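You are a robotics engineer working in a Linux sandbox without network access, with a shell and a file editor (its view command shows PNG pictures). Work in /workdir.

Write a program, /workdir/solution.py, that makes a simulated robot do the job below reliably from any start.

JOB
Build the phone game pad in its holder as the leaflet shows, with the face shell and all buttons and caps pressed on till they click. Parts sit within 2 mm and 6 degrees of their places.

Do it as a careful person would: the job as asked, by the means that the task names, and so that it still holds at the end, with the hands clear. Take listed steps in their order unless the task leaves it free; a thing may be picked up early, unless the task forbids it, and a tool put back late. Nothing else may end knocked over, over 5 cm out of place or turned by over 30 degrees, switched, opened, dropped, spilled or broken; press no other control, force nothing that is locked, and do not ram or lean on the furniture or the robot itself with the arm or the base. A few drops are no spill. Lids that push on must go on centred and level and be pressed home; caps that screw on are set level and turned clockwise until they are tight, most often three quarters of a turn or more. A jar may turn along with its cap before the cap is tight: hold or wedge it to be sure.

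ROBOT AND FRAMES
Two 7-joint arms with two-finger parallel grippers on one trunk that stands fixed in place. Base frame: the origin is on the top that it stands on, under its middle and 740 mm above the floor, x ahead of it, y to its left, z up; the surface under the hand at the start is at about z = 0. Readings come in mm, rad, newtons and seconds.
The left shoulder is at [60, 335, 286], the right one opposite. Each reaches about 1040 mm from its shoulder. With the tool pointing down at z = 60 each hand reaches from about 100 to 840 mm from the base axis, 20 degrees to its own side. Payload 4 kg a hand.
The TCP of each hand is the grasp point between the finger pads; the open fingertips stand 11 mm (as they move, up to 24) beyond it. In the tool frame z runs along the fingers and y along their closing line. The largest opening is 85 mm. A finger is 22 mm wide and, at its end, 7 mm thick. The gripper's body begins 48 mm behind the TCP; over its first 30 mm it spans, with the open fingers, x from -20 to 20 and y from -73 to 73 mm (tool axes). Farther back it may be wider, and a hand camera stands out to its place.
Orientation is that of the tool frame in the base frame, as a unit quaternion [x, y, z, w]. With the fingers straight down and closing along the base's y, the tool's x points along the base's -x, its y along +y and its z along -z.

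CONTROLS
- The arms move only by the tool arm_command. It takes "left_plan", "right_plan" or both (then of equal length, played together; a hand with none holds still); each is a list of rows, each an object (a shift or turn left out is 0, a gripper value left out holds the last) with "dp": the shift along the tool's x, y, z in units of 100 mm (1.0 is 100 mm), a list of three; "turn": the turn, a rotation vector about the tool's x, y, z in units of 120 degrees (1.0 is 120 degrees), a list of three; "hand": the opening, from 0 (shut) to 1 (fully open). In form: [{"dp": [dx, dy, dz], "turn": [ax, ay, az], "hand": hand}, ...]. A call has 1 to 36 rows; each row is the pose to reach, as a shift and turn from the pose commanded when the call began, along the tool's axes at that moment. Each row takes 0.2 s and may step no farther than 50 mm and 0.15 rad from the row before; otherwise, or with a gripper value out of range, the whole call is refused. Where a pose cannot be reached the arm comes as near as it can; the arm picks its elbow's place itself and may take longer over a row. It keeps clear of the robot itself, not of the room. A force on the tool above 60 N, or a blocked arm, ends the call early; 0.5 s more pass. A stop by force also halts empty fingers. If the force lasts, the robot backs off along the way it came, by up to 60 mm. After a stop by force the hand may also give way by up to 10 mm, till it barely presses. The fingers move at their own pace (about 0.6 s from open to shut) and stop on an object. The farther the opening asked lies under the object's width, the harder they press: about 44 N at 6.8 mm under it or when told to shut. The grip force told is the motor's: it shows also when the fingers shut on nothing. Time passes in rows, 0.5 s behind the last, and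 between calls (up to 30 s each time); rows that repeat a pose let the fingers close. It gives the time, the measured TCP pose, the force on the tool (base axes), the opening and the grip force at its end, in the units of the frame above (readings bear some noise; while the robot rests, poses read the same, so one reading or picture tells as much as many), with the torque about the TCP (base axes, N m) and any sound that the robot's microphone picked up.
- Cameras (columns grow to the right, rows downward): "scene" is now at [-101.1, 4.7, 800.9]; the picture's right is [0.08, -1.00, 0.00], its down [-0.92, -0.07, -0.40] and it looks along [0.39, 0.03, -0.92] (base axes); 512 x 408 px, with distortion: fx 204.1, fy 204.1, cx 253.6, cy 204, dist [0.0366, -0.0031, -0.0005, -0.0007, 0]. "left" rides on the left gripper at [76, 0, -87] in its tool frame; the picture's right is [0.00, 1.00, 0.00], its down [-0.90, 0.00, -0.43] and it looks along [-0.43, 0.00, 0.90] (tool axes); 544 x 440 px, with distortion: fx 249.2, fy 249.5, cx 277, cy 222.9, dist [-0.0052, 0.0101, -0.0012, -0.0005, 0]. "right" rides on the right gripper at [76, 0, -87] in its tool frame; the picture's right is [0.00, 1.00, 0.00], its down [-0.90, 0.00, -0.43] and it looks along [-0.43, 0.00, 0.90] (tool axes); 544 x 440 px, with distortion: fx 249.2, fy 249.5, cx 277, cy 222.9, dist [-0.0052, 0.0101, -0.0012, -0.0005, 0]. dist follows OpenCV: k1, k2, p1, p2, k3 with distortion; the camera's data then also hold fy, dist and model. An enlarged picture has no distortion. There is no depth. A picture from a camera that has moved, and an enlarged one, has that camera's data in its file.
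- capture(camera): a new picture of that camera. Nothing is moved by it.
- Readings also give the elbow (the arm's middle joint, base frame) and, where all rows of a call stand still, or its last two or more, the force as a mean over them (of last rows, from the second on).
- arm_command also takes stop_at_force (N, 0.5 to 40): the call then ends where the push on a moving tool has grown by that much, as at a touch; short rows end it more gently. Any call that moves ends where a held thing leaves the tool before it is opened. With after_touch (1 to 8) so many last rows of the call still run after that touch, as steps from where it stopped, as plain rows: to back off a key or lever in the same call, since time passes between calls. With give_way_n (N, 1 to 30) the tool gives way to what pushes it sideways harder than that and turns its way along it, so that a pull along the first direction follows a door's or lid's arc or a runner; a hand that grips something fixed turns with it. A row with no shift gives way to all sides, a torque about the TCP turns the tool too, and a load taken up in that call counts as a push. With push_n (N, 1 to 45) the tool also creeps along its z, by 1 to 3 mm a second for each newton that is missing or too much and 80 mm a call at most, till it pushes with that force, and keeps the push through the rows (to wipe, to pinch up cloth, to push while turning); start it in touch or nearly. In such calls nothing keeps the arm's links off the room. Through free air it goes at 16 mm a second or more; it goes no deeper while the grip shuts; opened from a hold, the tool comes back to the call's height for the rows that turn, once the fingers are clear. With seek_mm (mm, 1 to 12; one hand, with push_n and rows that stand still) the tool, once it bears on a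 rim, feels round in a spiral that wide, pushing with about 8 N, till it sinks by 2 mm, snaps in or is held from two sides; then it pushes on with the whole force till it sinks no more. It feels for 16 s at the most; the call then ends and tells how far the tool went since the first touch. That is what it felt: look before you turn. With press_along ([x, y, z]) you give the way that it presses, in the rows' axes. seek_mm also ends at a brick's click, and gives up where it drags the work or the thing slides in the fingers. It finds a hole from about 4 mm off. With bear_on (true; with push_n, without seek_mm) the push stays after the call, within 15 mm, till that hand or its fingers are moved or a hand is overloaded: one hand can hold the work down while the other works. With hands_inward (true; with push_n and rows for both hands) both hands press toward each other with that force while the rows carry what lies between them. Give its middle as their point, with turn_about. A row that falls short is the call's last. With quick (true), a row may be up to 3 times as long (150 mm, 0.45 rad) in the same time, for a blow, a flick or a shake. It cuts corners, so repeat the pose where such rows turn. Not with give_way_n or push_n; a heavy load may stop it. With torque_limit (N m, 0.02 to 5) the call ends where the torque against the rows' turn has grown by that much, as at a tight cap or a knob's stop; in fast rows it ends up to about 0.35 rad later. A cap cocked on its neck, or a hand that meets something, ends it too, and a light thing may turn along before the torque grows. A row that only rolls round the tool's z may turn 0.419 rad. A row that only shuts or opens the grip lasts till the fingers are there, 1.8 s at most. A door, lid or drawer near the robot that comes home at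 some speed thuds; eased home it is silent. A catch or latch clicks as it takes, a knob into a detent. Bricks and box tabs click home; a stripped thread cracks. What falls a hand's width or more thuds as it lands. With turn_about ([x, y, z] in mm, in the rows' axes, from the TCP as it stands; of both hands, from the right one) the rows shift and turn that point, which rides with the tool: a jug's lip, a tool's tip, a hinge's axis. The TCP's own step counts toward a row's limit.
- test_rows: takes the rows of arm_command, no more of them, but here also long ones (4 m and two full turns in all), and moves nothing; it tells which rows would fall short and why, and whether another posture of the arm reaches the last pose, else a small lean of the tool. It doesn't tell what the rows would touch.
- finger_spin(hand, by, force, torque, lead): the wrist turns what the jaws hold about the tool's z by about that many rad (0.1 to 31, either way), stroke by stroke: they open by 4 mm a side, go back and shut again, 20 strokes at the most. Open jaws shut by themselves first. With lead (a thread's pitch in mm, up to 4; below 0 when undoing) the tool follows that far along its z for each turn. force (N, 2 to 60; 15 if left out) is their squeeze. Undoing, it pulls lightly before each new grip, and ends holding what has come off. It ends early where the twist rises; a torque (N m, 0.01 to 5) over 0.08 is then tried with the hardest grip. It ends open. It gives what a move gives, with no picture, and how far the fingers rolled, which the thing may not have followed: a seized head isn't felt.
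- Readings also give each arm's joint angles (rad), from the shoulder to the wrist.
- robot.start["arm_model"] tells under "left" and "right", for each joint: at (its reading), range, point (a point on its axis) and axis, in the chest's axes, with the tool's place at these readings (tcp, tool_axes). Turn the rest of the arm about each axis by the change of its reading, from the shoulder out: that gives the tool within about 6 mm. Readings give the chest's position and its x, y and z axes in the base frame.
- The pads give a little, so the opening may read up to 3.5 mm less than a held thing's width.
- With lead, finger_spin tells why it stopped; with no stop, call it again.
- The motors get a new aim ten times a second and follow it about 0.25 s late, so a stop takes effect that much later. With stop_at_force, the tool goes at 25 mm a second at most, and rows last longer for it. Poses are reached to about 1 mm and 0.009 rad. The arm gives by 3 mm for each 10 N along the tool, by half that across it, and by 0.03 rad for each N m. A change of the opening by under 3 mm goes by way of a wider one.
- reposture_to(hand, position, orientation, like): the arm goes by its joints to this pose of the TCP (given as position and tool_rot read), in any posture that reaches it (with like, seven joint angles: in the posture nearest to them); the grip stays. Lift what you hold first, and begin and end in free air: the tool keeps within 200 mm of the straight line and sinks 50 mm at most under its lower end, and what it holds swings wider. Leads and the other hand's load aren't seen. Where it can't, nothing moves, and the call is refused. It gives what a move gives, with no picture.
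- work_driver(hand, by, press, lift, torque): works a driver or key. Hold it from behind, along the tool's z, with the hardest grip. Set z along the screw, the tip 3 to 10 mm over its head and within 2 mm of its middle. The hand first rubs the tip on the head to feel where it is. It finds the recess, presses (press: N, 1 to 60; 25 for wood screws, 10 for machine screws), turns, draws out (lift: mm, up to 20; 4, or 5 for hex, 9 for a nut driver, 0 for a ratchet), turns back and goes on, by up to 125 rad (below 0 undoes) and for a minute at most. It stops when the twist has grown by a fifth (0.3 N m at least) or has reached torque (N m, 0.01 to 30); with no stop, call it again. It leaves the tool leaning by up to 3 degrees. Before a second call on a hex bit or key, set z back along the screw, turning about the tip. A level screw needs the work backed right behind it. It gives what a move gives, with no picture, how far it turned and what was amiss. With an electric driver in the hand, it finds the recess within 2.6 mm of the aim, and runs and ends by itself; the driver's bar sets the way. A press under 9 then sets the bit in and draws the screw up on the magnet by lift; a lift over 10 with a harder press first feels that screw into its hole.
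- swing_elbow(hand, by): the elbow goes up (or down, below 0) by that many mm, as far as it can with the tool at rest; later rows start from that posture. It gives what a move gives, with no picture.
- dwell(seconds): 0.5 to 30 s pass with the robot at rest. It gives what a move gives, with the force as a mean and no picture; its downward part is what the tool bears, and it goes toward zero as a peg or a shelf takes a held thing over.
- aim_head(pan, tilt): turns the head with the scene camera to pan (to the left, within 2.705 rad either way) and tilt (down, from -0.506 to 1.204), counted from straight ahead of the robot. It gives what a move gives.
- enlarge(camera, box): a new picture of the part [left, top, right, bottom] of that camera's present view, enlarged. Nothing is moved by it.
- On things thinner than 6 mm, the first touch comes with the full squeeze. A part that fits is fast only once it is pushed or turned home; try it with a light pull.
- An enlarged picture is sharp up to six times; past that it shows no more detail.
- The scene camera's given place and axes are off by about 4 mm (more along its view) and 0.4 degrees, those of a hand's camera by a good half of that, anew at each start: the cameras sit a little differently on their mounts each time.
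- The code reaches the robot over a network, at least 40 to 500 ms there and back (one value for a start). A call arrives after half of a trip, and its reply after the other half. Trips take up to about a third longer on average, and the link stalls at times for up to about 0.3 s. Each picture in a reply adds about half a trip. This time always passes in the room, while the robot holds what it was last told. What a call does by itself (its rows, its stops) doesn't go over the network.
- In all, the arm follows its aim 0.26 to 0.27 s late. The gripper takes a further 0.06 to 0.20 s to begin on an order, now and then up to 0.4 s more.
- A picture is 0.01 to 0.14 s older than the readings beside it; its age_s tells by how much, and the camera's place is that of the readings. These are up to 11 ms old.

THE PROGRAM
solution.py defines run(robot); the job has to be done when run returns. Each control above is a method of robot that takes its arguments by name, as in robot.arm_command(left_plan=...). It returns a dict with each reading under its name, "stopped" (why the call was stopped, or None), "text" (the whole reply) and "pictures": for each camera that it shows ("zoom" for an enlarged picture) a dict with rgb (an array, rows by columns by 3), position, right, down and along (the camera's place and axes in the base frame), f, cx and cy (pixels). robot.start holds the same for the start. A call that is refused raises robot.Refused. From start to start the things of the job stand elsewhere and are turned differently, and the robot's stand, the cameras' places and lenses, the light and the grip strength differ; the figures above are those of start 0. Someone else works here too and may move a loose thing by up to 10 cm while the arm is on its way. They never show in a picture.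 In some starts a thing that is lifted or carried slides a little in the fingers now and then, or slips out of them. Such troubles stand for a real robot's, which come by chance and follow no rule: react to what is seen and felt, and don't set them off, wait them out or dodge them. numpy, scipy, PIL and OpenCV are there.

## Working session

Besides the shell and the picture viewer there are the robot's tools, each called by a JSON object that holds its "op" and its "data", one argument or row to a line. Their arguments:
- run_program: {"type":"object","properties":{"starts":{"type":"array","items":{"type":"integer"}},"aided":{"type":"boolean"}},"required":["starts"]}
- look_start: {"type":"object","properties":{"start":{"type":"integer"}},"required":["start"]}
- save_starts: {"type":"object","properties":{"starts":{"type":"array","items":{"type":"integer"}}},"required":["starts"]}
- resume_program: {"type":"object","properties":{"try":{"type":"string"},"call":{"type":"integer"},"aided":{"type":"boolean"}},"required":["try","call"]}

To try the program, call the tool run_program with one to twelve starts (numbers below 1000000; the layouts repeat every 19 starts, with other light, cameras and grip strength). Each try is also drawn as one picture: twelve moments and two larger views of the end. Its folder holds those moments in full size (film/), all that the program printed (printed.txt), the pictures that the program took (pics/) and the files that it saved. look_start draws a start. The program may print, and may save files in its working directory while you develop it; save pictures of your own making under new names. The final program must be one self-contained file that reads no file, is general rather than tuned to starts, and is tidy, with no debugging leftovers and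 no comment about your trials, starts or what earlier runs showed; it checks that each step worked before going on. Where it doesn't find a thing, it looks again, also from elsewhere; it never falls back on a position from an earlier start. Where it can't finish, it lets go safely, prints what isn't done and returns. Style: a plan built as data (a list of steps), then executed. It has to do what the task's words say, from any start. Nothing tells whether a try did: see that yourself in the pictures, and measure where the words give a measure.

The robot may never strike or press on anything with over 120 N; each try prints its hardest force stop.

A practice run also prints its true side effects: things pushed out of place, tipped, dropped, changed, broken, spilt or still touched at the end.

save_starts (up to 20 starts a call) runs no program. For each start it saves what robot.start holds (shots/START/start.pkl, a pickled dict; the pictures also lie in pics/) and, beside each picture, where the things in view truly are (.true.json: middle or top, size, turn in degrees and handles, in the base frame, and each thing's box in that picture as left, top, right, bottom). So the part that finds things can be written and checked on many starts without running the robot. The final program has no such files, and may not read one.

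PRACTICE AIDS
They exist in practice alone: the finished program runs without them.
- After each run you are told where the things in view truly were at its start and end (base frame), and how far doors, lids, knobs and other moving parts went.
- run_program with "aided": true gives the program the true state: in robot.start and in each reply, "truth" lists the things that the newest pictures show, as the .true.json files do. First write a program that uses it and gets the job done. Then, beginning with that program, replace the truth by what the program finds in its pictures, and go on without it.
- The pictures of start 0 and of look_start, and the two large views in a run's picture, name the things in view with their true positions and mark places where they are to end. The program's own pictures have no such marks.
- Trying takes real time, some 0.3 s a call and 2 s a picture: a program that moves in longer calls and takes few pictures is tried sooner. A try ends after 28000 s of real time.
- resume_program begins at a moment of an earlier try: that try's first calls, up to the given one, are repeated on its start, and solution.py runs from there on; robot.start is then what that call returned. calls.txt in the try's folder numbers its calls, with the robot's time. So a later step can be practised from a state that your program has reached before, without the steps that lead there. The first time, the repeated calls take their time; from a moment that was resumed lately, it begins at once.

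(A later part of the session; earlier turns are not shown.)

```bash
cd /workdir && cat src/c_vision.py
```

```text
# ---------------------------------------------------------------- seeing

class View:
    """An undistorted picture with its camera's pose."""

    def __init__(self, picture, correction=np.eye(4)):
        self.rgb = picture['rgb']
        self.told = np.eye(4)
        self.told[:3] = np.array([picture[k] for k in ('right', 'down', 'along', 'position')]).T
        self.camera = self.told @ correction
        self.f, self.centre = picture['f'], np.array([picture['cx'], picture['cy']])
        self.size = np.array(self.rgb.shape[1::-1])
        self.blockers = []

    @property
    def eye(self):
        return self.camera[:3, 3]

    def project(self, points):
        v = (points - self.eye) @ self.camera[:3, :3]
        return self.f * v[..., :2] / np.maximum(v[..., 2:], 1.0) + self.centre

    def shows(self, points, border=3):
        uv = self.project(points)
        seen = ((uv > border) & (uv < self.size - 1 - border)).all(-1)
        for solid in self.blockers:
            seen &= ~solid.hides(points, self.eye, 0.7)
        return seen

    def sample(self, uv, image):
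        uv = uv.astype(np.float32)
        return cv2.remap(image, uv[..., 0], uv[..., 1], cv2.INTER_LINEAR, borderMode=cv2.BORDER_REPLICATE)

    def smoothed(self, sigma):
        return cv2.GaussianBlur(self.rgb.astype(np.float32), (0, 0), sigma)

    def scale(self, point):
        """Pixels for each mm at this point."""
        return self.f / ((point - self.eye) @ self.camera[:3, 2])


def tints_of(rgb):
    log = np.log(np.float32(rgb) + 10)
    return np.stack([log[..., 1], log[..., 0] - log[..., 1], log[..., 2] - log[..., 1]], -1)


def likeness(tints, tint):
    """From 0 to 1: how well the tints match one, which glare may have made paler and brighter."""
    neutral = np.float32([0.10, 0.07])
    hue, seen = np.float32(tint[1:]) - neutral, tints[..., 1:] - neutral
    full = np.clip(seen @ hue / (hue @ hue + 1e-6), 0.45 if norm(hue) > 0.1 else 1.0, 1.3)
    off = norm(seen - full[..., None] * hue) / (0.045 + 0.12 * norm(hue))
    light = (tints[..., 0] - tint[0] - 0.5 * norm(hue) * np.maximum(1 - full, 0)) / (0.24 + 0.1 * norm(hue))
    return np.exp(-0.5 * (off ** 2 + light ** 2))


def visible_edges(view, shape, place):
    """The points and directions, in the shape's frame, of those edges that the view shows."""
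    edges = shape.edges
    eye = carry(inv(place), view.eye)
    ray = eye - edges[:, :3]
    outward = (ray[:, 0] * edges[:, 4] - ray[:, 1] * edges[:, 3]) / norm(ray)
    edges = edges[(edges[:, 6] == 0) | (edges[:, 6] * outward > 0.06)]
    for solid in shape.solids:
        edges = edges[~solid.hides(edges[:, :3], eye)]
    edges = edges[view.shows(carry(place, edges[:, :3]))]
    return edges[:, :3], edges[:, 3:6]


def search(view, shape, guess, reach, turn):
    """The upright pose, within this reach and turn of the guess, at which the edges match best."""
    scale = view.scale(guess[:3, 3])
    grain = max(reach / 22, 0.3, 0.8 / scale)
    steps = int(reach / grain)
    half = int((shape.radius + 1.2 * shape.height) / grain) + steps + 4
    level = guess[2, 3] + shape.height
    axis = np.arange(-half, half + 1) * grain
    xs, ys = np.meshgrid(guess[0, 3] + axis, guess[1, 3] + axis, indexing='ij')
    uv = view.project(np.dstack([xs, ys, np.full_like(xs, level)]))
    flat = np.log(view.sample(uv, view.smoothed(max(0.6, 0.6 * grain * scale))) + 15)
    gx, gy = np.gradient(flat, axis=(0, 1))
    slopes = np.array([norm(gx * np.cos(a) + gy * np.sin(a)) for a in np.arange(16) * PI / 16])
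    slopes = np.maximum(slopes - np.roll(slopes, 8, 0), 0)
    maps = [cv2.GaussianBlur((s / (s + 0.03)).astype(np.float32), (0, 0), 0.9) for s in slopes]
    turn = min(turn, shape.period / 2)
    best = (guess, 0.0)
    for yaw in np.linspace(-turn, turn, 2 * int(np.ceil(turn * shape.radius / grain / 2)) + 1):
        place = guess @ pose(yaw=yaw)
        points, along = visible_edges(view, shape, place)
        if len(points) < len(shape.edges) / 8:
            continue
        ray, along = carry(place, points) - view.eye, along @ place[:3, :3].T
        flat = view.eye + ray * (level - view.eye[2]) / ray[:, 2:]
        cells = np.round((flat[:, :2] - guess[:2, 3]) / grain).astype(int) + half - steps
        cells = np.clip(cells, 0, 2 * (half - steps))
        bins = np.round((np.arctan2(along[:, 1], along[:, 0]) + PI / 2) * 16 / PI).astype(int) % 16
        total = sum(maps[b][i:i + 2 * steps + 1, j:j + 2 * steps + 1] for b, (i, j) in zip(bins, cells))
        i, j = np.unravel_index(total.argmax(), total.shape)
        if total[i, j] / len(points) > best[1]:
            best = (pose((i - steps) * grain, (j - steps) * grain) @ place, total[i, j] / len(points))
    return best


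def edge_offsets(view, shape, place, reach):
    """Looks for the shape's edges in the picture, up to reach to either side of each.

    Gives the edges' points, their normals in the picture, the pixels found and a weight for each.
    """
    points, along = visible_edges(view, shape, place)
    if len(points) < 8:
        raise Trouble('the %s is out of view' % shape.name)
    uv = view.project(carry(place, points))
    tangent = view.project(carry(place, points + 0.3 * along)) - uv
    normal = tangent[:, ::-1] * [1, -1] / norm(tangent)[:, None]
    span = max(reach * view.scale(place[:3, 3]), 1.5)
    s = np.arange(-np.ceil(span) - 2, np.ceil(span) + 2.1, 0.5)
    image = view.smoothed(max(0.8, span / 7))
    across = uv[:, None] + s[:, None] * normal[:, None]
    profile = np.mean([view.sample(across + k * tangent[:, None], image) for k in (-1, 0, 1)], 0)
    slope = norm(profile[:, 2:] - profile[:, :-2])
    slope /= norm(profile.mean(1))[:, None] + 20
    s = s[1:-1]
    peak = (slope[:, 1:-1] >= slope[:, :-2]) & (slope[:, 1:-1] > slope[:, 2:])
    k = (peak * slope[:, 1:-1] * np.exp(-(s[1:-1] / span) ** 2)).argmax(1) + 1
    before, top, after = (slope[np.arange(len(k)), k + d] for d in (-1, 0, 1))
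    offset = s[k] + np.clip(0.25 * (before - after) / (before - 2 * top + after - 1e-9), -0.5, 0.5)
    weight = top ** 2 / (top ** 2 + 0.012 ** 2) * peak.any(1)
    return points, normal, uv + offset[:, None] * normal, weight


def solve(misfit, weight, spread, tolerance):
    """Robust least squares for small changes; spread is how large each change may be expected."""
    x = np.zeros(len(spread))
    now = misfit(x)
    slope = np.array([(misfit(d * 1e-3) - now) * 1e3 for d in np.diag(spread)]).T
    for _ in range(6):
        w = weight / (1 + ((now + slope @ x) / tolerance) ** 2) / tolerance ** 2
        x = -np.linalg.solve(slope.T @ (slope * w[:, None]) + np.eye(len(x)), slope.T @ (w * now))
    return x * spread


UPRIGHT = (3, 3, 0, 0, 0, 0.1)
FREE = (3, 3, 3, 0.1, 0.1, 0.1)


def fit(view, shape, place, spread=UPRIGHT, reaches=(1.2, 0.8, 0.5, 0.4)):
    """Fits the shape's pose to the picture; also gives the share of its edges that were found."""
    spread = np.array(spread) * [1, 1, 1, 1, 1, shape.period > 0]
    scale = view.scale(place[:3, 3])
    for reach in reaches:
        points, normal, found, weight = edge_offsets(view, shape, place, reach)

        def misfit(x):
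            return ((view.project(carry(place @ twist(x), points)) - found) * normal).sum(1) / scale

        change = solve(misfit, weight, spread, reach / 2)
        share = np.mean(weight * (np.abs(misfit(change)) < max(0.35, 1.0 / scale)))
        place = place @ twist(change)
    return place, share


def recognise(view, shape, guess, reach, turn):
    """The pose of a shape that lies near the guess, or turned by half, and the share of its edges found."""
    found = []
    for half in (0, PI) if shape.period > PI else (0,):
        place, share = fit(view, shape, search(view, shape, guess @ pose(yaw=half), reach, turn)[0])
        greys = [view.sample(view.project(carry(place, points))[None], view.smoothed(1)).sum(-1) for points in shape.even]
        doubt = 0.03 * half / PI + 3 * sum(grey.std() / grey.mean() for grey in greys)
        found.append((share - doubt, place, share))
    log('recognise', shape.name, [round(f[0], 2) for f in found])  #D
    return max(found, key=lambda f: f[0])[1:]


def calibrate(views, shape, place, freedom):
    """The correction of a camera's mount and the shape's pose, from views of a fixed thing."""
    correction, edges = np.eye(4), []
    spread = np.r_[4, 4, 4, 0.007, 0.007, 0.007, freedom]
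    for view in views:
        own, share = fit(view, shape, search(view, shape, place, 25, 0.06)[0], FREE, (3, 2, 1.2, 0.8, 0.5))
        if share < 0.4:
            raise Trouble('the %s is not seen well' % shape.name)
        edges.append(edge_offsets(view, shape, own, 0.5))
    for tolerance in (5, 1, 0.3, 0.2):
        def misfit(x):
            rows = []
            for view, (points, normal, found, _) in zip(views, edges):
                view.camera = view.told @ correction @ twist(x[:6])
                seen = view.project(carry(place @ twist(x[6:]), points))
                rows.append(((seen - found) * normal).sum(1) / view.scale(place[:3, 3]))
            return np.concatenate(rows)

        change = solve(misfit, np.concatenate([e[3] for e in edges]), spread, tolerance)
        rest = np.median(np.abs(misfit(change)))
        correction, place = correction @ twist(change[:6]), place @ twist(change[6:])
    return correction, place, rest


AHEAD, BEHIND, ASIDE = 800, 60, 900
CELL_X, CELL_Y = np.mgrid[AHEAD:-BEHIND:-2, ASIDE:-ASIDE:-2] - 0.5


class Overhead(View):
    """Pictures taken from one place, joined into a view straight down with a pixel for each mm of table.

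    Its maps have a cell for each 2 mm; free marks the cells in which the table is in plain sight.
    """

    def __init__(self, views, hiding):
        x, y, z = views[0].eye
        rgb = np.zeros((AHEAD + BEHIND, 2 * ASIDE, 3), np.uint8)
        super().__init__({'rgb': rgb, 'right': (0, -1, 0), 'down': (-1, 0, 0), 'along': (0, 0, -1),
                          'position': (x, y, z), 'f': z, 'cx': ASIDE - y, 'cy': AHEAD - x})
        shown = np.zeros(rgb.shape[:2], bool)
        for view in views:
            lens = np.array([[view.f, 0, view.centre[0]], [0, view.f, view.centre[1]], [0, 0, 1]])
            mapping = lens @ view.camera[:3, :3].T @ [[0, -1, AHEAD - x], [-1, 0, ASIDE - y], [0, 0, -z]]
            source = np.dstack([view.rgb, np.pad(np.full(view.size[::-1] - 4, 255, np.uint8), 2)])
            flat = cv2.warpPerspective(source, mapping, rgb.shape[1::-1], flags=cv2.INTER_LINEAR | cv2.WARP_INVERSE_MAP)
            inside = flat[..., 3] == 255
            rgb[inside] = flat[inside, :3]
            shown |= inside
        self.tints = tints_of(cv2.resize(rgb, None, fx=0.5, fy=0.5, interpolation=cv2.INTER_AREA))
        self.free = shown[::2, ::2] & shown[1::2, 1::2]
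        self.cover(hiding, 6)
        self.plain = None

    def silhouette(self, solids, margin):
        mask = np.zeros(self.free.shape, np.uint8)
        for solid in solids:
            if solid.bounds[0][2] < self.eye[2] - 30:
                corners = np.minimum(solid.corners, [np.inf, np.inf, self.eye[2] - 30])
                cv2.fillConvexPoly(mask, cv2.convexHull(np.int32(self.project(corners) / 2)), 1)
        return cv2.dilate(mask, np.ones((margin + 1, margin + 1))) > 0

    def cover(self, solids, margin):
        self.free &= ~self.silhouette(solids, margin)

    def level(self, sure):
        """Takes the mat's colour and shading out of the tints; most of the sure cells show the mat."""
        usual = np.median(self.tints[self.free & sure], 0)
        off = cv2.blur(self.tints, (3, 3)) - usual
        self.plain = self.free & (norm(off[..., 1:]) < 0.055) & (np.abs(off[..., 0]) < 0.7)
        weight = np.float32(ndimage.binary_erosion(self.plain, iterations=2))[..., None]
        total = cv2.GaussianBlur(np.dstack([off * weight, weight]), (0, 0), 14)
        self.tints = self.tints - usual - total[..., :3] / (total[..., 3:] + 1e-3)

    def colour_match(self, shape, place):
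        """How well the picture has the shape's colours at this pose."""
        matches = []
        for tint, points in shape.patches:
            uv = (self.project(carry(place, points))[None] - 0.5) / 2
            matches.append(np.median(likeness(self.sample(uv, self.tints), tint)))
        return np.mean(matches)

    def sightings(self, shape, count):
        """Up to count places at which the shape may lie, each with a score from 0 to 1."""
        tint, points = shape.patches[0]
        alike = cv2.GaussianBlur(np.float32(likeness(self.tints, tint) * self.free), (0, 0), shape.radius / 6 + 0.5)
        peaks = np.argwhere((alike > 0.12) & (alike == ndimage.maximum_filter(alike, int(shape.radius) + 2)))
        found = []
        for cell in sorted(map(tuple, peaks), key=lambda c: -alike[c])[:count]:
            ray = np.array([CELL_X[cell], CELL_Y[cell], 0]) - self.eye
            x, y, _ = self.eye + ray * (1 - (shape.rest + points[0, 2]) / self.eye[2])
            place, edges = search(self, shape, pose(x, y, shape.rest), 4 + 0.4 * shape.radius, PI)
            turns = (0, PI) if shape.period > PI and len(shape.patches) > 1 else (0,)
            colour, turn = max((self.colour_match(shape, place @ pose(yaw=t)), t) for t in turns)
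            found.append((edges * np.sqrt(colour), place @ pose(yaw=turn)))
        return found
```

```bash
cd /workdir && cat src/d_robot.py src/e_table.py
```

```text
# ---------------------------------------------------------------- the robot

DOWN = np.diag([1.0, -1.0, -1.0, 1.0])
WIDEST = 85.0
MAST = [Prism(circle(52), 0, 70), box(-60, 62, -33, 33, 0, 135), rod((0, 0, 130), (-210, 0, 750), 24)]


def fingertip(width):
    """How far the fingertips stand beyond the TCP at this opening."""
    return min(23.8, np.sqrt(58.5 ** 2 - (width / 2 - 5) ** 2) - 34.2)


def skin(solid, gap):
    """Points all over the surface of a box."""
    axes = [np.linspace(a, b, int(np.ceil((b - a) / gap)) + 1) for a, b in zip(*solid.bounds)]
    points = np.stack(np.meshgrid(*axes), -1).reshape(-1, 3)
    return points[solid.distance(points) > -0.01]


Hand = namedtuple('Hand', 'solids fingers body')


@lru_cache(None)
def hand_model(width):
    """The hand at an opening, in the tool's frame: its solids, and points on fingers and body."""
    tip, half = fingertip(width), width / 2
    knuckle = 58 + 15 * width / WIDEST
    fingers = [box(-11, 11, y, y + 7.3, tip - 36, tip) for y in (half, -half - 7.3)]
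    links = [box(-14, 14, y, y + 24, -48, tip - 34) for y in (half, -half - 24)]
    body = [box(-20, 20, -knuckle, knuckle, -78, -42), box(-36, 36, -50, 50, -145, -78)]
    camera = [box(40, 92, -56, 56, -108, -74), box(36, 92, -25, 25, -150, -108)]
    return Hand(fingers + links + body, np.vstack([skin(s, 3) for s in fingers]),
                np.vstack([skin(s, 14) for s in links + body + camera]))


class Arm:
    """One arm with its hand and camera: what it can reach, and its moves."""

    def __init__(self, rig, side):
        self.rig, self.side = rig, side
        start = rig.robot.start
        model, chest = start['arm_model'][side], np.array(start['chest position'])
        self.zero, self.limits = np.array(model['at']), np.array(model['range'])
        self.pivots, self.axes = model['point'] + chest, model['axis'] / norm(model['axis'])[:, None]
        self.flange = np.eye(4)
        self.flange[:3] = np.c_[np.transpose(model['tool_axes']), model['tcp'] + chest]
        self.base = self.pivots[0, :2]
        self.outward = np.sign(self.base[1])
        self.lens = View(start['pictures'][side])
        self.mount = inv(self.tool) @ self.lens.told
        self.correction = np.eye(4)
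        self.holder = None
        self.parked = self.joints

    def read(self, name):
        return np.array(self.rig.readings[self.side + '_' + name], float)

    @property
    def tool(self):
        place = np.eye(4)
        place[:3] = np.c_[Rotation.from_quat(self.read('tool_rot')).as_matrix(), self.read('position')]
        return place

    @property
    def joints(self):
        return self.read('joint angles')

    @property
    def width(self):
        return float(np.clip(self.read('grip_width'), 0, WIDEST))

    def forward(self, joints):
        """The tool's pose, and the joints' pivots and axes, in a posture."""
        place, pivots, axes = np.eye(4), [], []
        for pivot, axis, angle in zip(self.pivots, self.axes, joints - self.zero):
            pivots.append(carry(place, pivot))
            axes.append(place[:3, :3] @ axis)
            turn = twist([0, 0, 0, *axis * angle])
            turn[:3, 3] = pivot - carry(turn, pivot)
            place = place @ turn
        return place @ self.flange, np.array(pivots), np.array(axes)

    def may_reach(self, target):
        """Whether the wrist would be neither too near the shoulder nor too far from it."""
        return 235 < norm(carry(target, [0, 0, -310]) - [*self.base, self.pivots[1, 2]]) < 725

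    def bearing(self, point):
        """The direction in which a point lies from the arm's base."""
        return np.arctan2(point[1] - self.base[1], point[0] - self.base[0])

    def posture(self, target):
        """The joint angles that reach a pose with the elbow up, or None."""
        if not self.may_reach(target):
            return None
        bearing = self.bearing(carry(target, [0, 0, -310]))
        sense = -self.outward
        joints = np.array([sense * bearing, 0.4, 0, 1.9, 0, 0.9, sense * wrap(yaw_of(target) - bearing)])
        for _ in range(25):
            tool, pivots, axes = self.forward(joints)
            error = np.r_[(target - tool)[:3, 3] / 300, untwist(target @ inv(tool))[3:], -joints[2]]
            if np.abs(error).max() < 3e-4:
                joints[6] = wrap(joints[6])
                inside = (joints > self.limits[:, 0] + 0.02) & (joints < self.limits[:, 1] - 0.02)
                return joints if inside.all() and abs(joints[6]) < 2.9 else None
            slope = np.r_[np.cross(axes, tool[:3, 3] - pivots).T / 300, axes.T, np.eye(7)[2:3]]
            change = np.linalg.solve(slope.T @ slope + 1e-5 * np.eye(7), slope.T @ error)
            joints += change / max(1, np.abs(change).max() / 0.5)
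        return None

    def bones(self, joints):
        """The tool's pose, and the ends of the links: base, shoulder, elbow, wrist and hand."""
        tool, pivots, _ = self.forward(joints)
        ends = [[*self.base, 0], [*self.base, pivots[1, 2]], pivots[3], pivots[5], carry(tool, [0, 0, -175])]
        return tool, np.array(ends)

    def solids(self, joints):
        """The links from the base on, and the hand, in a posture."""
        tool, ends = self.bones(joints)
        links = [rod(a, b, radius, 0.9 * radius) for a, b, radius in zip(ends, ends[1:], (47, 56, 52, 47))]
        return links + [s.at(tool) for s in hand_model(round(self.width)).solids]

    def send(self, poses, width=None, **options):
        """Runs one call through the poses; tells why it ended early, if it did."""
        back = inv(self.tool)
        rows = [{'dp': (v[:3] / 100).tolist(), 'turn': (v[3:] / np.radians(120)).tolist()}
                for v in (untwist(back @ p) for p in poses)]
        if width is not None:
            rows[0]['hand'] = float(np.clip(width / WIDEST, 0, 1))
        reply = self.rig.call('arm_command', **{self.side + '_plan': rows}, **options)
        if any('out of reach' in key for key in reply):
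            raise Trouble('the %s arm falls short' % self.side)
        return reply['stopped']

    def way(self, target, step):
        """The poses on the straight way to a target."""
        change = untwist(inv(self.tool) @ target)
        count = int(np.clip(np.ceil(max(norm(change[:3]) / step, norm(change[3:]) / 0.1)), 1, 36))
        return [self.tool @ twist(change * (k + 1) / count) for k in range(count)]

    def move(self, target, step=20, width=None):
        stopped = self.send(self.way(target, step), width)
        if stopped:
            raise Trouble('the %s arm stopped: %s' % (self.side, stopped))

    def settle(self, target, within=0.2):
        """Moves to a pose and corrects the level error that is left."""
        for _ in range(5):
            self.move(target)
            if apart(self.tool, target) < within:
                break

    def feel(self, target, force, step=3):
        """Moves toward a pose till the push has grown by the force; tells whether it has."""
        return bool(self.send(self.way(target, step), stop_at_force=force))

    def open_to(self, width):
        self.send([self.tool], width)

    def swing(self, joints, target):
        """Goes by the joints to a posture and its pose."""
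        reply = self.rig.call('reposture_to', hand=self.side, position=target[:3, 3].tolist(), like=joints.tolist(),
                              orientation=Rotation.from_matrix(target[:3, :3]).as_quat().tolist())
        if reply['stopped']:
            raise Trouble('the %s arm stopped: %s' % (self.side, reply['stopped']))

    def sight(self, tool):
        """The view that the camera would have with the tool at a pose."""
        view = copy(self.lens)
        view.camera = tool @ self.mount @ self.correction
        view.blockers = [s.at(tool) for s in hand_model(round(self.width)).solids]
        return view

    def look(self, points):
        """An enlarged picture of these points."""
        sight = self.sight(self.tool)
        view = View(self.rig.enlarge(self.side, sight, points), self.correction)
        view.blockers = sight.blockers
        RECORD.append((self.side, self.tool, self.width, view.rgb, view.told, view.camera, view.f, view.centre))  #D
        return view


KEYS = {'truth'}  #D


class Rig:
    """The whole robot, with its newest readings."""

    def __init__(self, robot):
        self.robot, self.readings = robot, dict(robot.start)
        self.arms = [Arm(self, 'left'), Arm(self, 'right')]
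        KEYS.update(robot.start)  #D

    def call(self, name, **arguments):
        try:
            reply = getattr(self.robot, name)(**arguments)
        except self.robot.Refused as refusal:
            raise Trouble('%s was refused: %s' % (name, refusal))
        self.readings.update(reply)
        if set(reply) - KEYS:  #D
            log('>>', {k: reply[k] for k in set(reply) - KEYS})  #D
        if reply['stopped']:  #D
            log('>> stopped', reply['stopped'][:150])  #D
        return reply

    def other(self, arm):
        return self.arms[arm is self.arms[0]]

    def enlarge(self, camera, view, points):
        """The enlarged picture of that part of a camera's view in which the points lie."""
        uv = np.clip(view.project(points), 0, view.size)
        zoom = np.clip(((uv.max(0) - uv.min(0) + 12) / view.size).max(), 1 / 6, 1)
        half = view.size * zoom / 2
        middle = np.clip((uv.min(0) + uv.max(0)) / 2, half, view.size - half)
        frame = [int(round(v)) for v in (*middle - half, *middle + half)]
        return self.call('enlarge', camera=camera, box=frame)['pictures']['zoom']


# ---------------------------------------------------------------- the table

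@dataclass(eq=False)
class Thing:
    shape: Shape
    place: np.ndarray

    @property
    def body(self):
        return self.shape.body.at(self.place)

    def overlaps(self, other):
        """Whether the two could not both lie where they are thought to."""
        def intrudes(a, b):
            middle = carry(inv(b.place), a.place[:3, 3]) * [1, 1, 0] + [0, 0, 1]
            return b.shape.body.distance(middle) < a.shape.spans[0][1] / 2 - 1
        twins = self.shape is other.shape and apart(self.place, other.place) < 15
        return twins or intrudes(self, other) or intrudes(other, self)


def largest(marks):
    """The largest connected run or patch of the marks."""
    labels, count = ndimage.label(marks)
    if not count:
        raise Trouble('the head camera does not show the work place')
    return labels == np.bincount(labels[marks]).argmax()


def footprints(solids, margin):
    """The cells of the table that lie under these solids or within the margin."""
    mask = np.zeros(CELL_X.shape, np.uint8)
    for solid in solids:
        cells = ((ASIDE, AHEAD) - solid.corners[:, 1::-1]) / 2
        cv2.fillConvexPoly(mask, cv2.convexHull(np.int32(cells)), 1)
    return cv2.dilate(mask, np.ones((margin + 1, margin + 1))) > 0


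class Table:
    """What is known of the work place, at first from a view of the head camera."""

    def __init__(self, view):
        self.mat = self.find_mat(view)
        back, left = CELL_X[self.mat].max(), CELL_Y[self.mat].max()
        walls = [box(back + 15, 2000, -2000, 2000, 0, 2000), box(-2000, 2000, left + 15, 2000, 0, 2000)]
        self.tall = MAST + walls + [self.find_leaflet(view)]
        self.holder = self.find_holder(view)
        self.stands = []
        self.loose = []
        self.built = []           # the parts of the pad, each with its place in the holder's frame
        self.mistaken = []        # sightings that a closer look did not bear out
        self.unseen = self.mat.copy()

    @staticmethod
    def find_mat(view):
        near = (CELL_X > 0) & (CELL_X < 650)
        view.level(near & (CELL_X < 450) & (np.abs(CELL_Y) < 350))
        across = (view.plain & near).sum(0) > 0.25 * (view.free & near).sum(0) + 3
        across = largest(ndimage.binary_closing(ndimage.binary_opening(across, iterations=5), iterations=15))
        along = largest(view.plain[:, across].sum(1) > 0.15 * view.free[:, across].sum(1))
        return along[:, None] & across

    def find_leaflet(self, view):
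        """A solid round the leaflet, which leans back from its foot."""
        paper = np.pad(view.tints[..., 0] > 0.2, ((1, 0), (0, 0)), constant_values=True)
        paper = ndimage.binary_fill_holes(paper)[1:] & self.mat & (CELL_X > 350)
        paper = ndimage.maximum_filter(largest(ndimage.minimum_filter(paper, 41)), 41)
        cells = np.c_[CELL_X[paper], CELL_Y[paper]]
        left, right = (cells[(cells @ (-1, side)).argmax()] for side in (0.5, -0.5))
        (dx, dy), half = left - right, norm(left - right) / 2 + 3
        upright = pose(*(left + right) / 2, 0, np.arctan2(-dx, dy)) @ twist([0, 0, 0, PI / 2, 0, 0])
        return Prism(np.array([(-3, 0), (195, 0), (195, 270), (125, 270)]), -half, half).at(upright)

    @staticmethod
    def find_holder(view):
        """The holder's pose; its side for the thumb sticks faces the robot."""
        score, place = max(view.sightings(HOLDER, 3), key=lambda s: s[0], default=(0, None))
        if score < 0.3:
            raise Trouble('the holder is not seen')
        return pose(*place[:2, 3], 0, wrap(yaw_of(place) + PI / 2, PI) - PI / 2)

    def fixed(self):
        pad = [part.shape.body.at(self.holder @ part.place) for part in self.built]
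        return self.tall + pad + [s.at(self.holder) for s in [HOLDER.body] + HOLDER.solids]

    def solids(self, but=None):
        return self.fixed() + self.stands + [thing.body for thing in self.loose if thing is not but]

    def missing(self):
        return Counter(step.shape for step in PLAN) - Counter(t.shape for t in self.loose + self.built)

    def find_parts(self, view):
        """Adds those of the missing parts that the view shows, the large ones and those on stands first."""
        view.free &= self.mat
        view.cover(self.fixed(), 2)
        if view.free.sum() < 500:
            return
        self.unseen &= ~ndimage.binary_erosion(view.free, iterations=5)
        view.level(view.free)
        for first in (True, False):
            view.cover([thing.body for thing in self.loose] + ([] if first else self.stands), 4)
            found = [(score, Thing(shape, place)) for shape, count in self.missing().items()
                     if (shape.large or shape.rest > 0) == first for score, place in view.sightings(shape, count + 5)]
            for score, thing in sorted(found, key=lambda f: -f[0]):
                known = self.loose + [t for t in self.mistaken if t.shape is thing.shape]
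                DEBUG.append((score, thing.shape.name, thing.place[:2, 3], any(thing.overlaps(t) for t in known), self.missing()[thing.shape]))  #D
                if score > 0.38 and self.missing()[thing.shape] and not any(thing.overlaps(t) for t in known):
                    self.loose.append(thing)
            self.note_stands()

    def note_stands(self):
        """The board comes on a block and the rubbers on a rail; both stay when the parts are taken."""
        board, rubbers = ([t.place for t in self.loose if t.shape is s and t.place[2, 3] > 5] for s in (BOARD, RUBBER))
        stands = [box(-66, 66, -23.5, 23.5, -11, 0).at(place) for place in board]
        if len(rubbers) == 2 and apart(*rubbers) < 90:
            middle, (dx, dy) = (rubbers[0] + rubbers[1])[:2, 3] / 2, (rubbers[0] - rubbers[1])[:2, 3]
            stands.append(box(-58, 58, -15, 15, 0, 11).at(pose(*middle, 0, np.arctan2(dy, dx))))
        self.stands = stands + [s for s in self.stands if clearance(s.corners.mean(0)[None], stands, 1) > 0]


DEBUG = []  #D
```

```bash
cd /workdir && cat src/f_plan.py
```

```text
# ---------------------------------------------------------------- finding ways

HOVER = 65.0
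LIMB = 58.0

# A way to take a part: the arm, the tool's pose in the part's frame, the part's width between the
# fingers and the opening on the way to it. The turn says which of the part's like poses is meant.
Grip = namedtuple('Grip', 'arm hold width opening turn')


def hold_at(turn, shift, tip, width, tilt=0.0):
    """The tool's pose in a part's frame, with the lowest fingertip at this height and the hand leaning by tilt."""
    corner = np.sign(tilt) * pose(x=1)[:3, 3]
    lean = twist([*2 * corner, 0, tilt, 0]) @ pose(*-11 * corner)
    return pose(z=tip, yaw=turn) @ pose(x=shift) @ lean @ pose(z=fingertip(width)) @ DOWN


def drawn_back(tool, by=HOVER):
    return tool @ pose(z=-by)


def like_turns(shape):
    return np.arange(0, 2 * PI - 0.01, shape.period or PI / 12)


class Planner:
    """Works out grips, viewpoints and routes that keep the arms clear of everything known."""

    def __init__(self, rig, table):
        self.rig, self.table = rig, table

    def obstacles(self, arm, but=None):
        """The solids on the table, the other arm where it waits, and the arm's own foot."""
        other = self.rig.other(arm)
        return self.table.solids(but) + other.solids(other.parked) + arm.solids(arm.parked)[:1]

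    @staticmethod
    def hand_room(tool, width, solids, enough=6.0):
        """The fingers' distance from the solids; the rest of the hand has to keep farther off."""
        hand = hand_model(round(width))
        body = carry(tool, hand.body)
        return min(clearance(carry(tool, hand.fingers), solids, enough),
                   clearance(body, solids, enough + 4) - 4, body[:, 2].min() - 4)

    def arm_room(self, arm, joints, solids):
        """The links' distance from the solids."""
        _, ends = arm.bones(joints)
        axis = np.linspace(ends[1:-1], ends[2:], 12).reshape(-1, 3)
        return clearance(axis, solids[:-1], LIMB + 30) - LIMB

    def reaches(self, arm, tools, solids):
        """The arm's posture at the first of these poses, if it can take them all; else None."""
        postures = []
        for tool in tools:
            postures.append(arm.posture(tool))
            if postures[-1] is None or self.arm_room(arm, postures[-1], solids) < 0:
                return None
        return postures[0] if np.ptp(postures, axis=0).max() < 1.2 else None

    def approach_room(self, tool, width, opening, solids):
        """The room that the hand has on its way down to a grip and while it shuts."""
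        room = self.hand_room(tool, width, solids)
        for back in (0, 8, 30, HOVER):
            if room > 0:
                room = min(room, self.hand_room(drawn_back(tool, back), opening, solids))
        return room

    def seat_holds(self, step):
        """The holds with which the fingers fit in at a step's seat, each with a cost."""
        shape, table = step.shape, self.table
        seat = self.seat(step) @ pose(z=step.let_go)
        solids = HOLDER.solids + [s.at(part.place) for part in table.built for s in part.shape.solids]
        (turn, width), holds = shape.spans[0], []
        shifts = (0, -14, 14) if shape.large else (0, -3, 3, -6, 6)
        for extra, shift in product({*like_turns(shape).round(4), round(PI, 4)}, shifts):
            hold = hold_at(turn + extra, shift, shape.tip, width)
            room = min(clearance(carry(seat @ hold, hand_model(round(w)).fingers), solids, 2.5) for w in (width, width + 3))
            if room > 0.7:
                holds.append((abs(shift) / max(shifts) - room, hold))
        return sorted(holds, key=lambda h: h[0])

    def seat(self, step):
        """A step's seat in the holder's frame."""
        base = next((part.place for part in self.table.built if part.shape is step.onto), np.eye(4))
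        return base @ step.seat

    def direct_grip(self, thing, step, banned):
        """The best grip with which one arm can both take the thing and put it in its seat."""
        shape, width, options = thing.shape, thing.shape.spans[0][1], []
        for arm in self.rig.arms:
            solids = self.obstacles(arm, thing)
            seat = arm.holder @ self.seat(step) @ pose(z=step.let_go)
            for cost, hold in self.seat_holds(step):
                there = self.reaches(arm, [drawn_back(seat @ hold, 40), seat @ hold], solids[:len(self.table.tall)] + solids[-1:])
                for turn in like_turns(shape) if there is not None else ():
                    tool = thing.place @ pose(yaw=turn) @ hold
                    roll = -arm.outward * wrap(yaw_of(tool) - arm.bearing(tool[:, 3]))
                    effort = abs(roll - there[6]) + 0.5 * abs(roll - arm.joints[6]) + 0.3 * abs(roll)
                    reach = norm(tool[:2, 3] - arm.base) + norm(seat[:2, 3] - arm.base)
                    idle = np.abs(arm.joints - arm.parked).max() < 0.05
                    options.append((2 * cost + 0.5 * effort + reach / 400 + 1.5 * idle, arm, hold, turn, solids))
        return self.first_fit(thing, [(c, Grip(a, h, width, 0, t), s) for c, a, h, t, s in options], banned)

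    def any_grip(self, thing, banned):
        """The best grip with which an arm can lift the thing at all, with the hand leaning if need be."""
        shape, options = thing.shape, []
        tip = shape.tip if thing.place[2, 3] > 5 or shape is BOARD else 1.5
        shifts = (0, -20, 20, -40, 40) if shape.large else (0, -6, 6)
        for arm in self.rig.arms:
            solids = self.obstacles(arm, thing)
            for k, (turn, width) in enumerate(shape.spans if shape.period else shape.spans[:1]):
                for extra, shift, tilt in product({*like_turns(shape).round(4), round(PI, 4)}, shifts,
                                                  np.radians([0, -15, 15, -25, 25, -35, 35, -42, 42, -50, 50])):
                    cost = k + abs(shift) / max(shifts) + 6 * abs(tilt) + norm(thing.place[:2, 3] - arm.base) / 400
                    options.append((cost, Grip(arm, hold_at(turn + extra, shift, tip, width, tilt), width, 0, 0.0), solids))
        return self.first_fit(thing, options, banned)

    def first_fit(self, thing, options, banned):
        """The cheapest of the options that has room, given as cost, grip and obstacles; or None."""
        best = (np.inf, None)
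        for cost, grip, solids in sorted(options, key=lambda o: o[0]):
            if cost >= best[0]:
                break
            tool = self.tool_at(thing, grip)
            if not grip.arm.may_reach(tool) or any(a is grip.arm and np.abs(t - tool)[:3, :3].max() < 0.2
                                                    and apart(t, tool) < 10 for a, t in banned):
                continue
            for spare, extra in ((10, 0), (5, 1.5)):
                room = self.approach_room(tool, grip.width, grip.width + spare, solids)
                total = cost + extra + max(0, 4 - room)
                if room > 1 and total < best[0] and self.reaches(grip.arm, [drawn_back(tool), tool], solids) is not None:
                    best = (total, grip._replace(opening=grip.width + spare))
        return best[1]

    @staticmethod
    def tool_at(thing, grip):
        """The tool's pose for a grip, with the fingertips clear of the table."""
        tool = thing.place @ pose(yaw=grip.turn) @ grip.hold
        lowest = carry(tool, hand_model(round(grip.width)).fingers)[:, 2].min()
        return pose(z=max(0, 0.4 - lowest)) @ tool

    def free_place(self, thing, grip, step):
        """A place on the mat to set a held thing down, from where it can be taken to its seat."""
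        arm, table, shape = grip.arm, self.table, thing.shape
        free = table.mat & ~table.unseen & ~footprints(table.solids(thing), 0)
        room = 2 * cv2.distanceTransform(np.uint8(free), cv2.DIST_L2, 3)
        seat = table.holder @ self.seat(step)
        finishers = [a for a in self.rig.arms if 250 < norm(seat[:2, 3] - a.base) < 700] or self.rig.arms
        solids, options = self.obstacles(arm, thing), []
        for i, j in np.argwhere(room[::8, ::8] > shape.radius + 16) * 8:
            spot = np.array([CELL_X[i, j], CELL_Y[i, j]])
            if norm(spot) > 190 and any(280 < norm(spot - a.base) < 650 for a in finishers):
                cost = norm(spot - seat[:2, 3]) + 0.5 * norm(spot - arm.tool[:2, 3]) - 5 * min(room[i, j] - shape.radius, 50)
                options += [(cost + 40 * abs(yaw), pose(*spot, 0, yaw_of(arm.tool @ inv(grip.hold)) + yaw))
                            for yaw in np.arange(-5, 7) * PI / 6]
        for _, place in sorted(options, key=lambda o: o[0]):
            tool = self.tool_at(Thing(shape, place), grip._replace(turn=0.0))
            if (arm.may_reach(tool) and self.approach_room(tool, grip.width, grip.width + 8, solids) > 5
                    and self.reaches(arm, [drawn_back(tool), tool], solids) is not None):
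                return place
        raise Trouble('there is no free place for the %s' % shape.name)

    def viewpoint(self, arm, point, height, yaws, aside=0.0):
        """A pose of the tool, at about this height, from which its camera sees the point; or None."""
        solids = self.obstacles(arm)
        for z, slant, yaw in product((height, height + 70, height + 140), (0.25, 0.0, 0.5), yaws):
            tool = pose(*point[:2], z, yaw) @ pose(slant * (z + 87) - 76, aside) @ DOWN
            if self.hand_room(tool, WIDEST, solids, 20) < 15:
                continue
            joints = self.reaches(arm, [tool], solids)
            if joints is not None:
                sight = arm.sight(tool)
                sight.blockers += self.table.tall + solids[len(self.table.solids()):] + arm.solids(joints)[1:3]
                if sight.shows(np.array([point])).all():
                    return tool
        return None

    def route(self, arm, target, load=None, but=None):
        """The postures by which the arm gets to a pose, with the points of a load in the tool's frame."""
        start, goal = arm.joints, arm.posture(target)
        if goal is None:
            raise Trouble('the %s arm cannot get there' % arm.side)
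        solids, width = self.obstacles(arm, but), arm.width

        def room(joints):
            tool = arm.forward(joints)[0]
            points = carry(tool, hand_model(round(width)).fingers[::7] if load is None else load)
            return min(self.hand_room(tool, width, solids, 15), self.arm_room(arm, joints, solids) + 10,
                       clearance(points, solids, 15), points[:, 2].min() - 5)

        def clear(a, b):
            count = int(np.abs(b - a)[:6].max() / 0.04 + abs(b - a)[6] / 0.2) + 3
            least = min(room(a), room(b), 13) - 2
            return all(room(q) > least for q in np.linspace(a, b, count)[1:-1])

        if clear(start, goal):
            return [goal]
        stations = []
        level = max(arm.tool[2, 3], target[2, 3])
        for radius, z in product((270, 350, 450, 580), (level, level + 50, level + 130, 400)):
            joints = arm.posture(pose(arm.base[0] + radius, arm.base[1], z) @ DOWN)
            if joints is not None:
                for share in (0, 0.5, 1):
                    station = joints.copy()
                    station[[0, 6]] = (start + share * (goal - start))[[0, 6]]
                    stations.append(station)
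        stations = [q for q in stations if room(q) > 12]
        routes = [[q] for q in stations] + [[p, q] for p, q in product(stations, stations)
                                             if p[0] == start[0] and q[0] == goal[0] and p[1] == q[1]]
        routes.sort(key=lambda r: norm(np.diff([start, *r, goal], axis=0)[:, :6]).sum())
        for via in routes:
            if all(clear(a, b) for a, b in zip([start, *via], [*via, goal])):
                return [*via, goal]
        raise Trouble('the %s arm finds no way there' % arm.side)

    def waiting_posture(self, arm):
        """A posture high up and as far out to the arm's own side as the walls allow."""
        for bearing in arm.outward * np.radians([60, 45, 30, 15]):
            tool = pose(*arm.base, 330, bearing) @ pose(x=290) @ DOWN
            if self.hand_room(tool, WIDEST, self.table.tall, 30) > 25:
                return arm.posture(tool)
        return arm.parked
```

```bash
cd /workdir && cat src/g_work.py
```

```text
# ---------------------------------------------------------------- doing the job

class Worker:
    """Carries the plan out."""

    def __init__(self, robot):
        self.rig = Rig(robot)
        self.head = np.eye(4)
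        self.table = self.planner = None
        self.held = None
        self.banned = []

    # -- getting about

    def travel(self, arm, target):
        """Takes the tool to a pose by a clear route, with the other arm out of the way."""
        self.park(self.rig.other(arm))
        self.drive(arm, target)

    def drive(self, arm, target):
        thing, load = None, None
        if self.held and self.held[1].arm is arm:
            thing, grip = self.held
            load = carry(inv(grip.hold), thing.shape.body.corners)
        route = self.planner.route(arm, target, load, thing)
        for joints in route[:-1]:
            arm.swing(joints, arm.forward(joints)[0])
        if np.abs(route[-1] - arm.joints).max() > 0.01:
            arm.swing(route[-1], target)

    def park(self, arm):
        if np.abs(arm.joints - arm.parked).max() > 0.05:
            self.drive(arm, arm.forward(arm.parked)[0])

    # -- looking round

    def head_pictures(self):
        """The table in enlarged pictures of the head camera."""
        self.rig.call('aim_head', pan=0.0, tilt=1.1)
        self.lens = View(self.rig.call('capture', camera='scene')['pictures']['scene'])
        cells = [spots(rounded(290, 335, 0, x, y), 0) for x in (620, 350, 80) for y in range(-660, 661, 330)]
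        return [self.rig.enlarge('scene', self.lens, cell) for cell in cells]

    def overhead(self, views):
        return Overhead(views, MAST + [s for arm in self.rig.arms for s in arm.solids(arm.joints)])

    def set_up(self):
        """Finds the fixed things, calibrates the cameras on the holder and looks for the parts."""
        for arm in self.rig.arms:
            target = pose(arm.base[0] + 270, arm.base[1], 430) @ DOWN
            arm.parked = arm.posture(target)
            arm.swing(arm.parked, target)
        pictures = self.head_pictures()
        hiding = MAST + [s for arm in self.rig.arms for s in arm.solids(arm.joints)]
        self.table = Table(Overhead([View(p) for p in pictures], hiding))
        close = self.rig.enlarge('scene', self.lens, carry(self.table.holder, spots(rounded(230, 140), 12)))
        self.planner = Planner(self.rig, self.table)
        for arm in self.rig.arms:
            arm.parked = self.planner.waiting_posture(arm)
        for arm in self.rig.arms[::-1]:
            self.calibrate(arm)
        holder = self.rig.arms[0].holder
        self.head, _, rest = calibrate([View(close)], HOLDER, holder, np.zeros(6))
        log('head', untwist(self.head) * [1, 1, 1, 1e3, 1e3, 1e3], rest)  #D
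        views = [View(p, self.head) for p in pictures]
        self.table = self.planner.table = Table(Overhead(views, hiding))
        self.table.holder = holder
        self.table.find_parts(Overhead(views, hiding))
        log('missing', [s.name for s in self.table.missing()])  #D
        self.explore(list(self.table.missing()))
        for t in self.table.loose:  #D
            log(t.shape.name, t.place[:3, 3].round(), np.degrees(yaw_of(t.place)).round())  #D

    def calibrate(self, arm):
        """Finds how the hand's camera sits on its mount, and where this arm has the holder."""
        holder, views = self.table.holder, []
        bearing = arm.bearing(holder[:, 3])
        for roll, height, aside in ((-2.0, 190, 50), (-0.7, 90, -30), (0.6, 150, 60), (1.9, 110, -40)):
            yaws = bearing + roll + np.array([0, 0.3, -0.3, 0.6, -0.6])
            tool = self.planner.viewpoint(arm, holder[:3, 3] + [0, 0, 12], height, yaws, aside)
            if tool is not None:
                self.travel(arm, tool)
                views.append(arm.look(carry(holder, spots(rounded(215, 125), 12))))
        if len(views) < 3:
            raise Trouble('the %s hand cannot look at the holder' % arm.side)
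        arm.correction, arm.holder, rest = calibrate(views, HOLDER, holder, (20, 20, 0, 0, 0, 0.1))
        log(arm.side, 'calibrated', untwist(arm.correction) * [1, 1, 1, 1e3, 1e3, 1e3], arm.holder[:2, 3], np.degrees(yaw_of(arm.holder)), rest)  #D
        if rest > 0.4:
            raise Trouble('the %s camera does not agree with itself' % arm.side)
        self.table.holder = arm.holder

    def look_round(self, point):
        """Looks for missing parts round a point of the table, with a hand's camera."""
        for arm in sorted(self.rig.arms, key=lambda a: norm(point[:2] - a.base)):
            bearing = arm.bearing(point)
            tool = self.planner.viewpoint(arm, point, 190, bearing + np.array([0, 0.8, -0.8, 1.6, -1.6, 2.4, -2.4]))
            if tool is not None:
                self.travel(arm, tool)
                self.table.find_parts(self.overhead([arm.look(spots(circle(150, *point[:2]), 0))]))
                return

    def explore(self, shapes):
        """Looks into the places not yet seen until none of these shapes is missing."""
        table = self.table
        table.unseen &= ~footprints(table.fixed() + [arm.solids(arm.parked)[0] for arm in self.rig.arms], 8)
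        while any(table.missing()[shape] for shape in shapes):
            open_cells = ndimage.binary_erosion(table.unseen, iterations=3)
            if not open_cells.any():
                return
            weight = cv2.GaussianBlur(np.float32(open_cells), (0, 0), 25) * open_cells * (1.2 - CELL_X / AHEAD)
            cell = np.unravel_index(weight.argmax(), weight.shape)
            point = np.array([CELL_X[cell], CELL_Y[cell], 5.0])
            log('explore', point, [s.name for s in table.missing()])  #D
            self.look_round(point)
            table.unseen &= np.hypot(CELL_X - point[0], CELL_Y - point[1]) > 35

    def survey(self):
        """Forgets where the loose parts lay and looks for them all again."""
        for arm in self.rig.arms:
            self.park(arm)
        views = [View(p, self.head) for p in self.head_pictures()]
        self.table.loose, self.table.unseen = [], self.table.mat.copy()
        self.table.find_parts(self.overhead(views))

    def find(self, shape):
        """The known things of a shape, after looking for them if there are none."""
        for search_more in (lambda: None, lambda: self.explore([shape]), self.survey, lambda: self.explore([shape])):
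            search_more()
            things = [t for t in self.table.loose if t.shape is shape]
            if things:
                return things
        raise Trouble('no %s is to be found' % shape.name)

    def inspect(self, arm, thing):
        """Measures a loose thing from close by; tells whether it is there."""
        shape = thing.shape
        view = arm.look(carry(thing.place, shape.body.corners * [1 + 12 / shape.radius, 1 + 12 / shape.radius, 1]))
        guesses = [pose(*thing.place[:2, 3], z, yaw_of(thing.place)) for z in {0.0, shape.rest}]
        try:
            place, share = max((recognise(view, shape, g, 12, 0.2) for g in guesses), key=lambda f: f[1])
        except Trouble:
            return False
        log('inspect', len(RECORD) - 1, shape.name, place[:3, 3], np.degrees(yaw_of(place)), 'moved', apart(place, thing.place), 'share', share)  #D
        if share > 0.45:
            thing.place = place
        return share > 0.45

    # -- handling

    def choose(self, step):
        """The thing to take next and the grip; also tells whether that grip serves for the seat."""
        things = sorted(self.find(step.shape), key=lambda t: apart(t.place, self.table.holder))
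        for thing in things:
            grip = self.planner.direct_grip(thing, step, self.banned)
            if grip:
                return thing, grip, True
        for thing in things:
            grip = self.planner.any_grip(thing, self.banned)
            if grip:
                return thing, grip, False
        raise Trouble('no hand can get at the %s' % step.shape.name)

    def approach(self, step):
        """Brings a hand over a part for the step, and measures the part from there."""
        thing, grip, direct = self.choose(step)
        for _ in range(6):
            hover = drawn_back(self.planner.tool_at(thing, grip))
            log('grip', grip.arm.side, 'direct' if direct else 'relay', hover[:3, 3], np.degrees(yaw_of(hover)), 'opening', grip.opening, 'hold', untwist(grip.hold @ DOWN))  #D
            self.travel(grip.arm, hover)
            grip.arm.open_to(min(WIDEST, grip.width + 30) if thing.shape.large else grip.opening)
            before = thing.place
            if not self.inspect(grip.arm, thing):
                self.table.loose.remove(thing)
                self.table.mistaken = self.table.mistaken[-3:] + [thing]
                self.look_round(before[:3, 3] * [1, 1, 0] + [0, 0, 5])
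            elif apart(before, thing.place) < 6 and np.abs(untwist(inv(before) @ thing.place))[5] < 0.3:
                tool = self.planner.tool_at(thing, grip)
                if self.planner.approach_room(tool, grip.width, grip.opening, self.planner.obstacles(grip.arm, thing)) > 0.5:
                    return thing, grip, direct
            thing, grip, direct = self.choose(step)
        raise Trouble('the %s does not stay where it is seen' % step.shape.name)

    def pick(self, thing, grip):
        """Takes a thing that has just been measured, and lifts it."""
        arm, tool = grip.arm, self.planner.tool_at(thing, grip)
        self.banned.append((arm, tool))
        arm.move(drawn_back(tool, 22), width=grip.opening)
        arm.settle(drawn_back(tool, 22))
        touched = arm.feel(drawn_back(tool, 3), 4, 4)
        if not touched:
            arm.settle(drawn_back(tool, 3), 0.3)
            arm.feel(tool, 4, 1.5)
        log('at grip', untwist(inv(tool) @ arm.tool) * [1, 1, 1, 57, 57, 57], arm.read('ft_force'))  #D
        if touched or norm(arm.tool[:3, 3] - tool[:3, 3]) > 1.5:
            raise Trouble('something is in the way of the fingers')
        arm.open_to(grip.width - 5)
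        log('shut', arm.width, arm.read('finger_force'), arm.read('ft_force'), untwist(inv(tool) @ arm.tool) * [1, 1, 1, 57, 57, 57])  #D
        if not grip.width - 4 < arm.width < grip.width + 1.5:
            raise Trouble('the fingers did not get the %s' % thing.shape.name)
        place = thing.place @ pose(yaw=grip.turn)
        shift = untwist(inv(arm.tool) @ place @ grip.hold)
        grip = grip._replace(hold=grip.hold @ pose(-shift[0], 0, -shift[2]), turn=0.0)
        self.held = thing, grip
        self.banned.pop()
        arm.move(drawn_back(arm.tool, 12), 6)
        arm.move(drawn_back(tool))
        self.in_hand()  #D

    def in_hand(self):
        """How the held thing has shifted in the fingers, in the tool's frame."""
        thing, grip = self.held
        place = grip.arm.tool @ inv(grip.hold)
        view = grip.arm.look(carry(place, thing.shape.body.corners * [1.3, 1.3, 1.3]))
        seen, share = fit(view, thing.shape, place, (1, 1, 0, 0, 0, 0.03), (2, 1.2, 0.8, 0.5, 0.4))
        shift = untwist(inv(grip.arm.tool) @ seen @ grip.hold)
        log('in hand', len(RECORD) - 1, shift * [1, 1, 1, 57, 57, 57], 'share', share, 'width', grip.arm.width)  #D
        RECORD[-1] += (thing.shape.name, place)  #D
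        return shift

    def let_go(self, spare):
        thing, grip = self.held
        grip.arm.open_to(grip.width + spare)
        self.held = None

    def set_down(self, step):
        """Sets the held thing down on a free part of the mat."""
        thing, grip = self.held
        arm, place = grip.arm, self.planner.free_place(thing, grip, step)
        tool = place @ grip.hold
        log('set down', place[:3, 3])  #D
        self.travel(arm, drawn_back(tool))
        arm.move(pose(z=14) @ tool)
        arm.feel(pose(z=-4) @ tool, 2.5, 2)
        thing.place = pose(*(arm.tool @ inv(grip.hold))[:2, 3], 0, yaw_of(place))
        self.let_go(8)
        arm.move(drawn_back(tool))

    def insert(self, step):
        """Puts the held thing in its seat."""
        thing, grip = self.held
        arm, place = grip.arm, self.planner.seat(step)
        tool = arm.holder @ place @ grip.hold
        self.travel(arm, drawn_back(tool, 40))
        self.in_hand()
        arm.settle(drawn_back(tool, step.depth + 2))
        log('over seat', untwist(inv(tool) @ arm.tool) * [1, 1, 1, 57, 57, 57])  #D
        touched = arm.feel(drawn_back(tool, step.let_go or -3), 4, 1.5)
        log('in seat', touched, untwist(inv(tool) @ arm.tool) * [1, 1, 1, 57, 57, 57], arm.read('ft_force'))  #D
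        self.let_go(3)
        self.table.loose.remove(thing)
        self.table.built.append(Thing(step.shape, place))
        arm.move(drawn_back(arm.tool, 10), 5)
        arm.move(drawn_back(tool, 40))
        if step.clicks:
            self.press(arm, step, place, tool)
        arm.open_to(WIDEST if step.shape.large else 40)
        view = arm.look(carry(arm.holder @ place, step.shape.body.corners * (1 + 14 / step.shape.radius)))
        seen, share = fit(view, step.shape, arm.holder @ place, UPRIGHT, (2, 1.2, 0.8, 0.5, 0.4))
        log('placed', len(RECORD) - 1, untwist(inv(arm.holder @ place) @ seen) * [1, 1, 1, 57, 57, 57], share)  #D
        RECORD[-1] += (step.shape.name, arm.holder @ place)  #D
        if step.shape.large and share > 0.45 and apart(seen, arm.holder @ place) < 1.5:
            self.table.built[-1].place = inv(arm.holder) @ seen

    def press(self, arm, step, place, tool):
        """Presses a part home with the shut fingers."""
        arm.open_to(0)
        top = arm.holder @ place @ pose(z=step.shape.height + fingertip(0))
        top = pose(*top[:3, 3], yaw_of(tool)) @ DOWN
        arm.settle(drawn_back(top, 8), 0.4)
        for force in (3, 5, 8, 10):
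            arm.feel(arm.tool @ pose(z=14), force, 1)
            log('press', force, untwist(inv(top) @ arm.tool)[:3], arm.read('ft_force'))  #D
        arm.move(drawn_back(tool, 40))

    def build(self, step):
        """Does one step of the plan."""
        for _ in range(3):
            thing, grip, direct = self.approach(step)
            self.pick(thing, grip)
            if direct:
                return self.insert(step)
            self.set_down(step)
        raise Trouble('no grip serves')


def run(robot):
    worker = Worker(robot)
    try:  #D
        worker.set_up()
        for step in PLAN:
            print('---', step.shape.name, worker.rig.readings['clock'])
            worker.build(step)
        for arm in worker.rig.arms:
            worker.park(arm)
    finally:  #D
        import pickle  #D
        pickle.dump(RECORD, open('record.pkl', 'wb'))  #D
```

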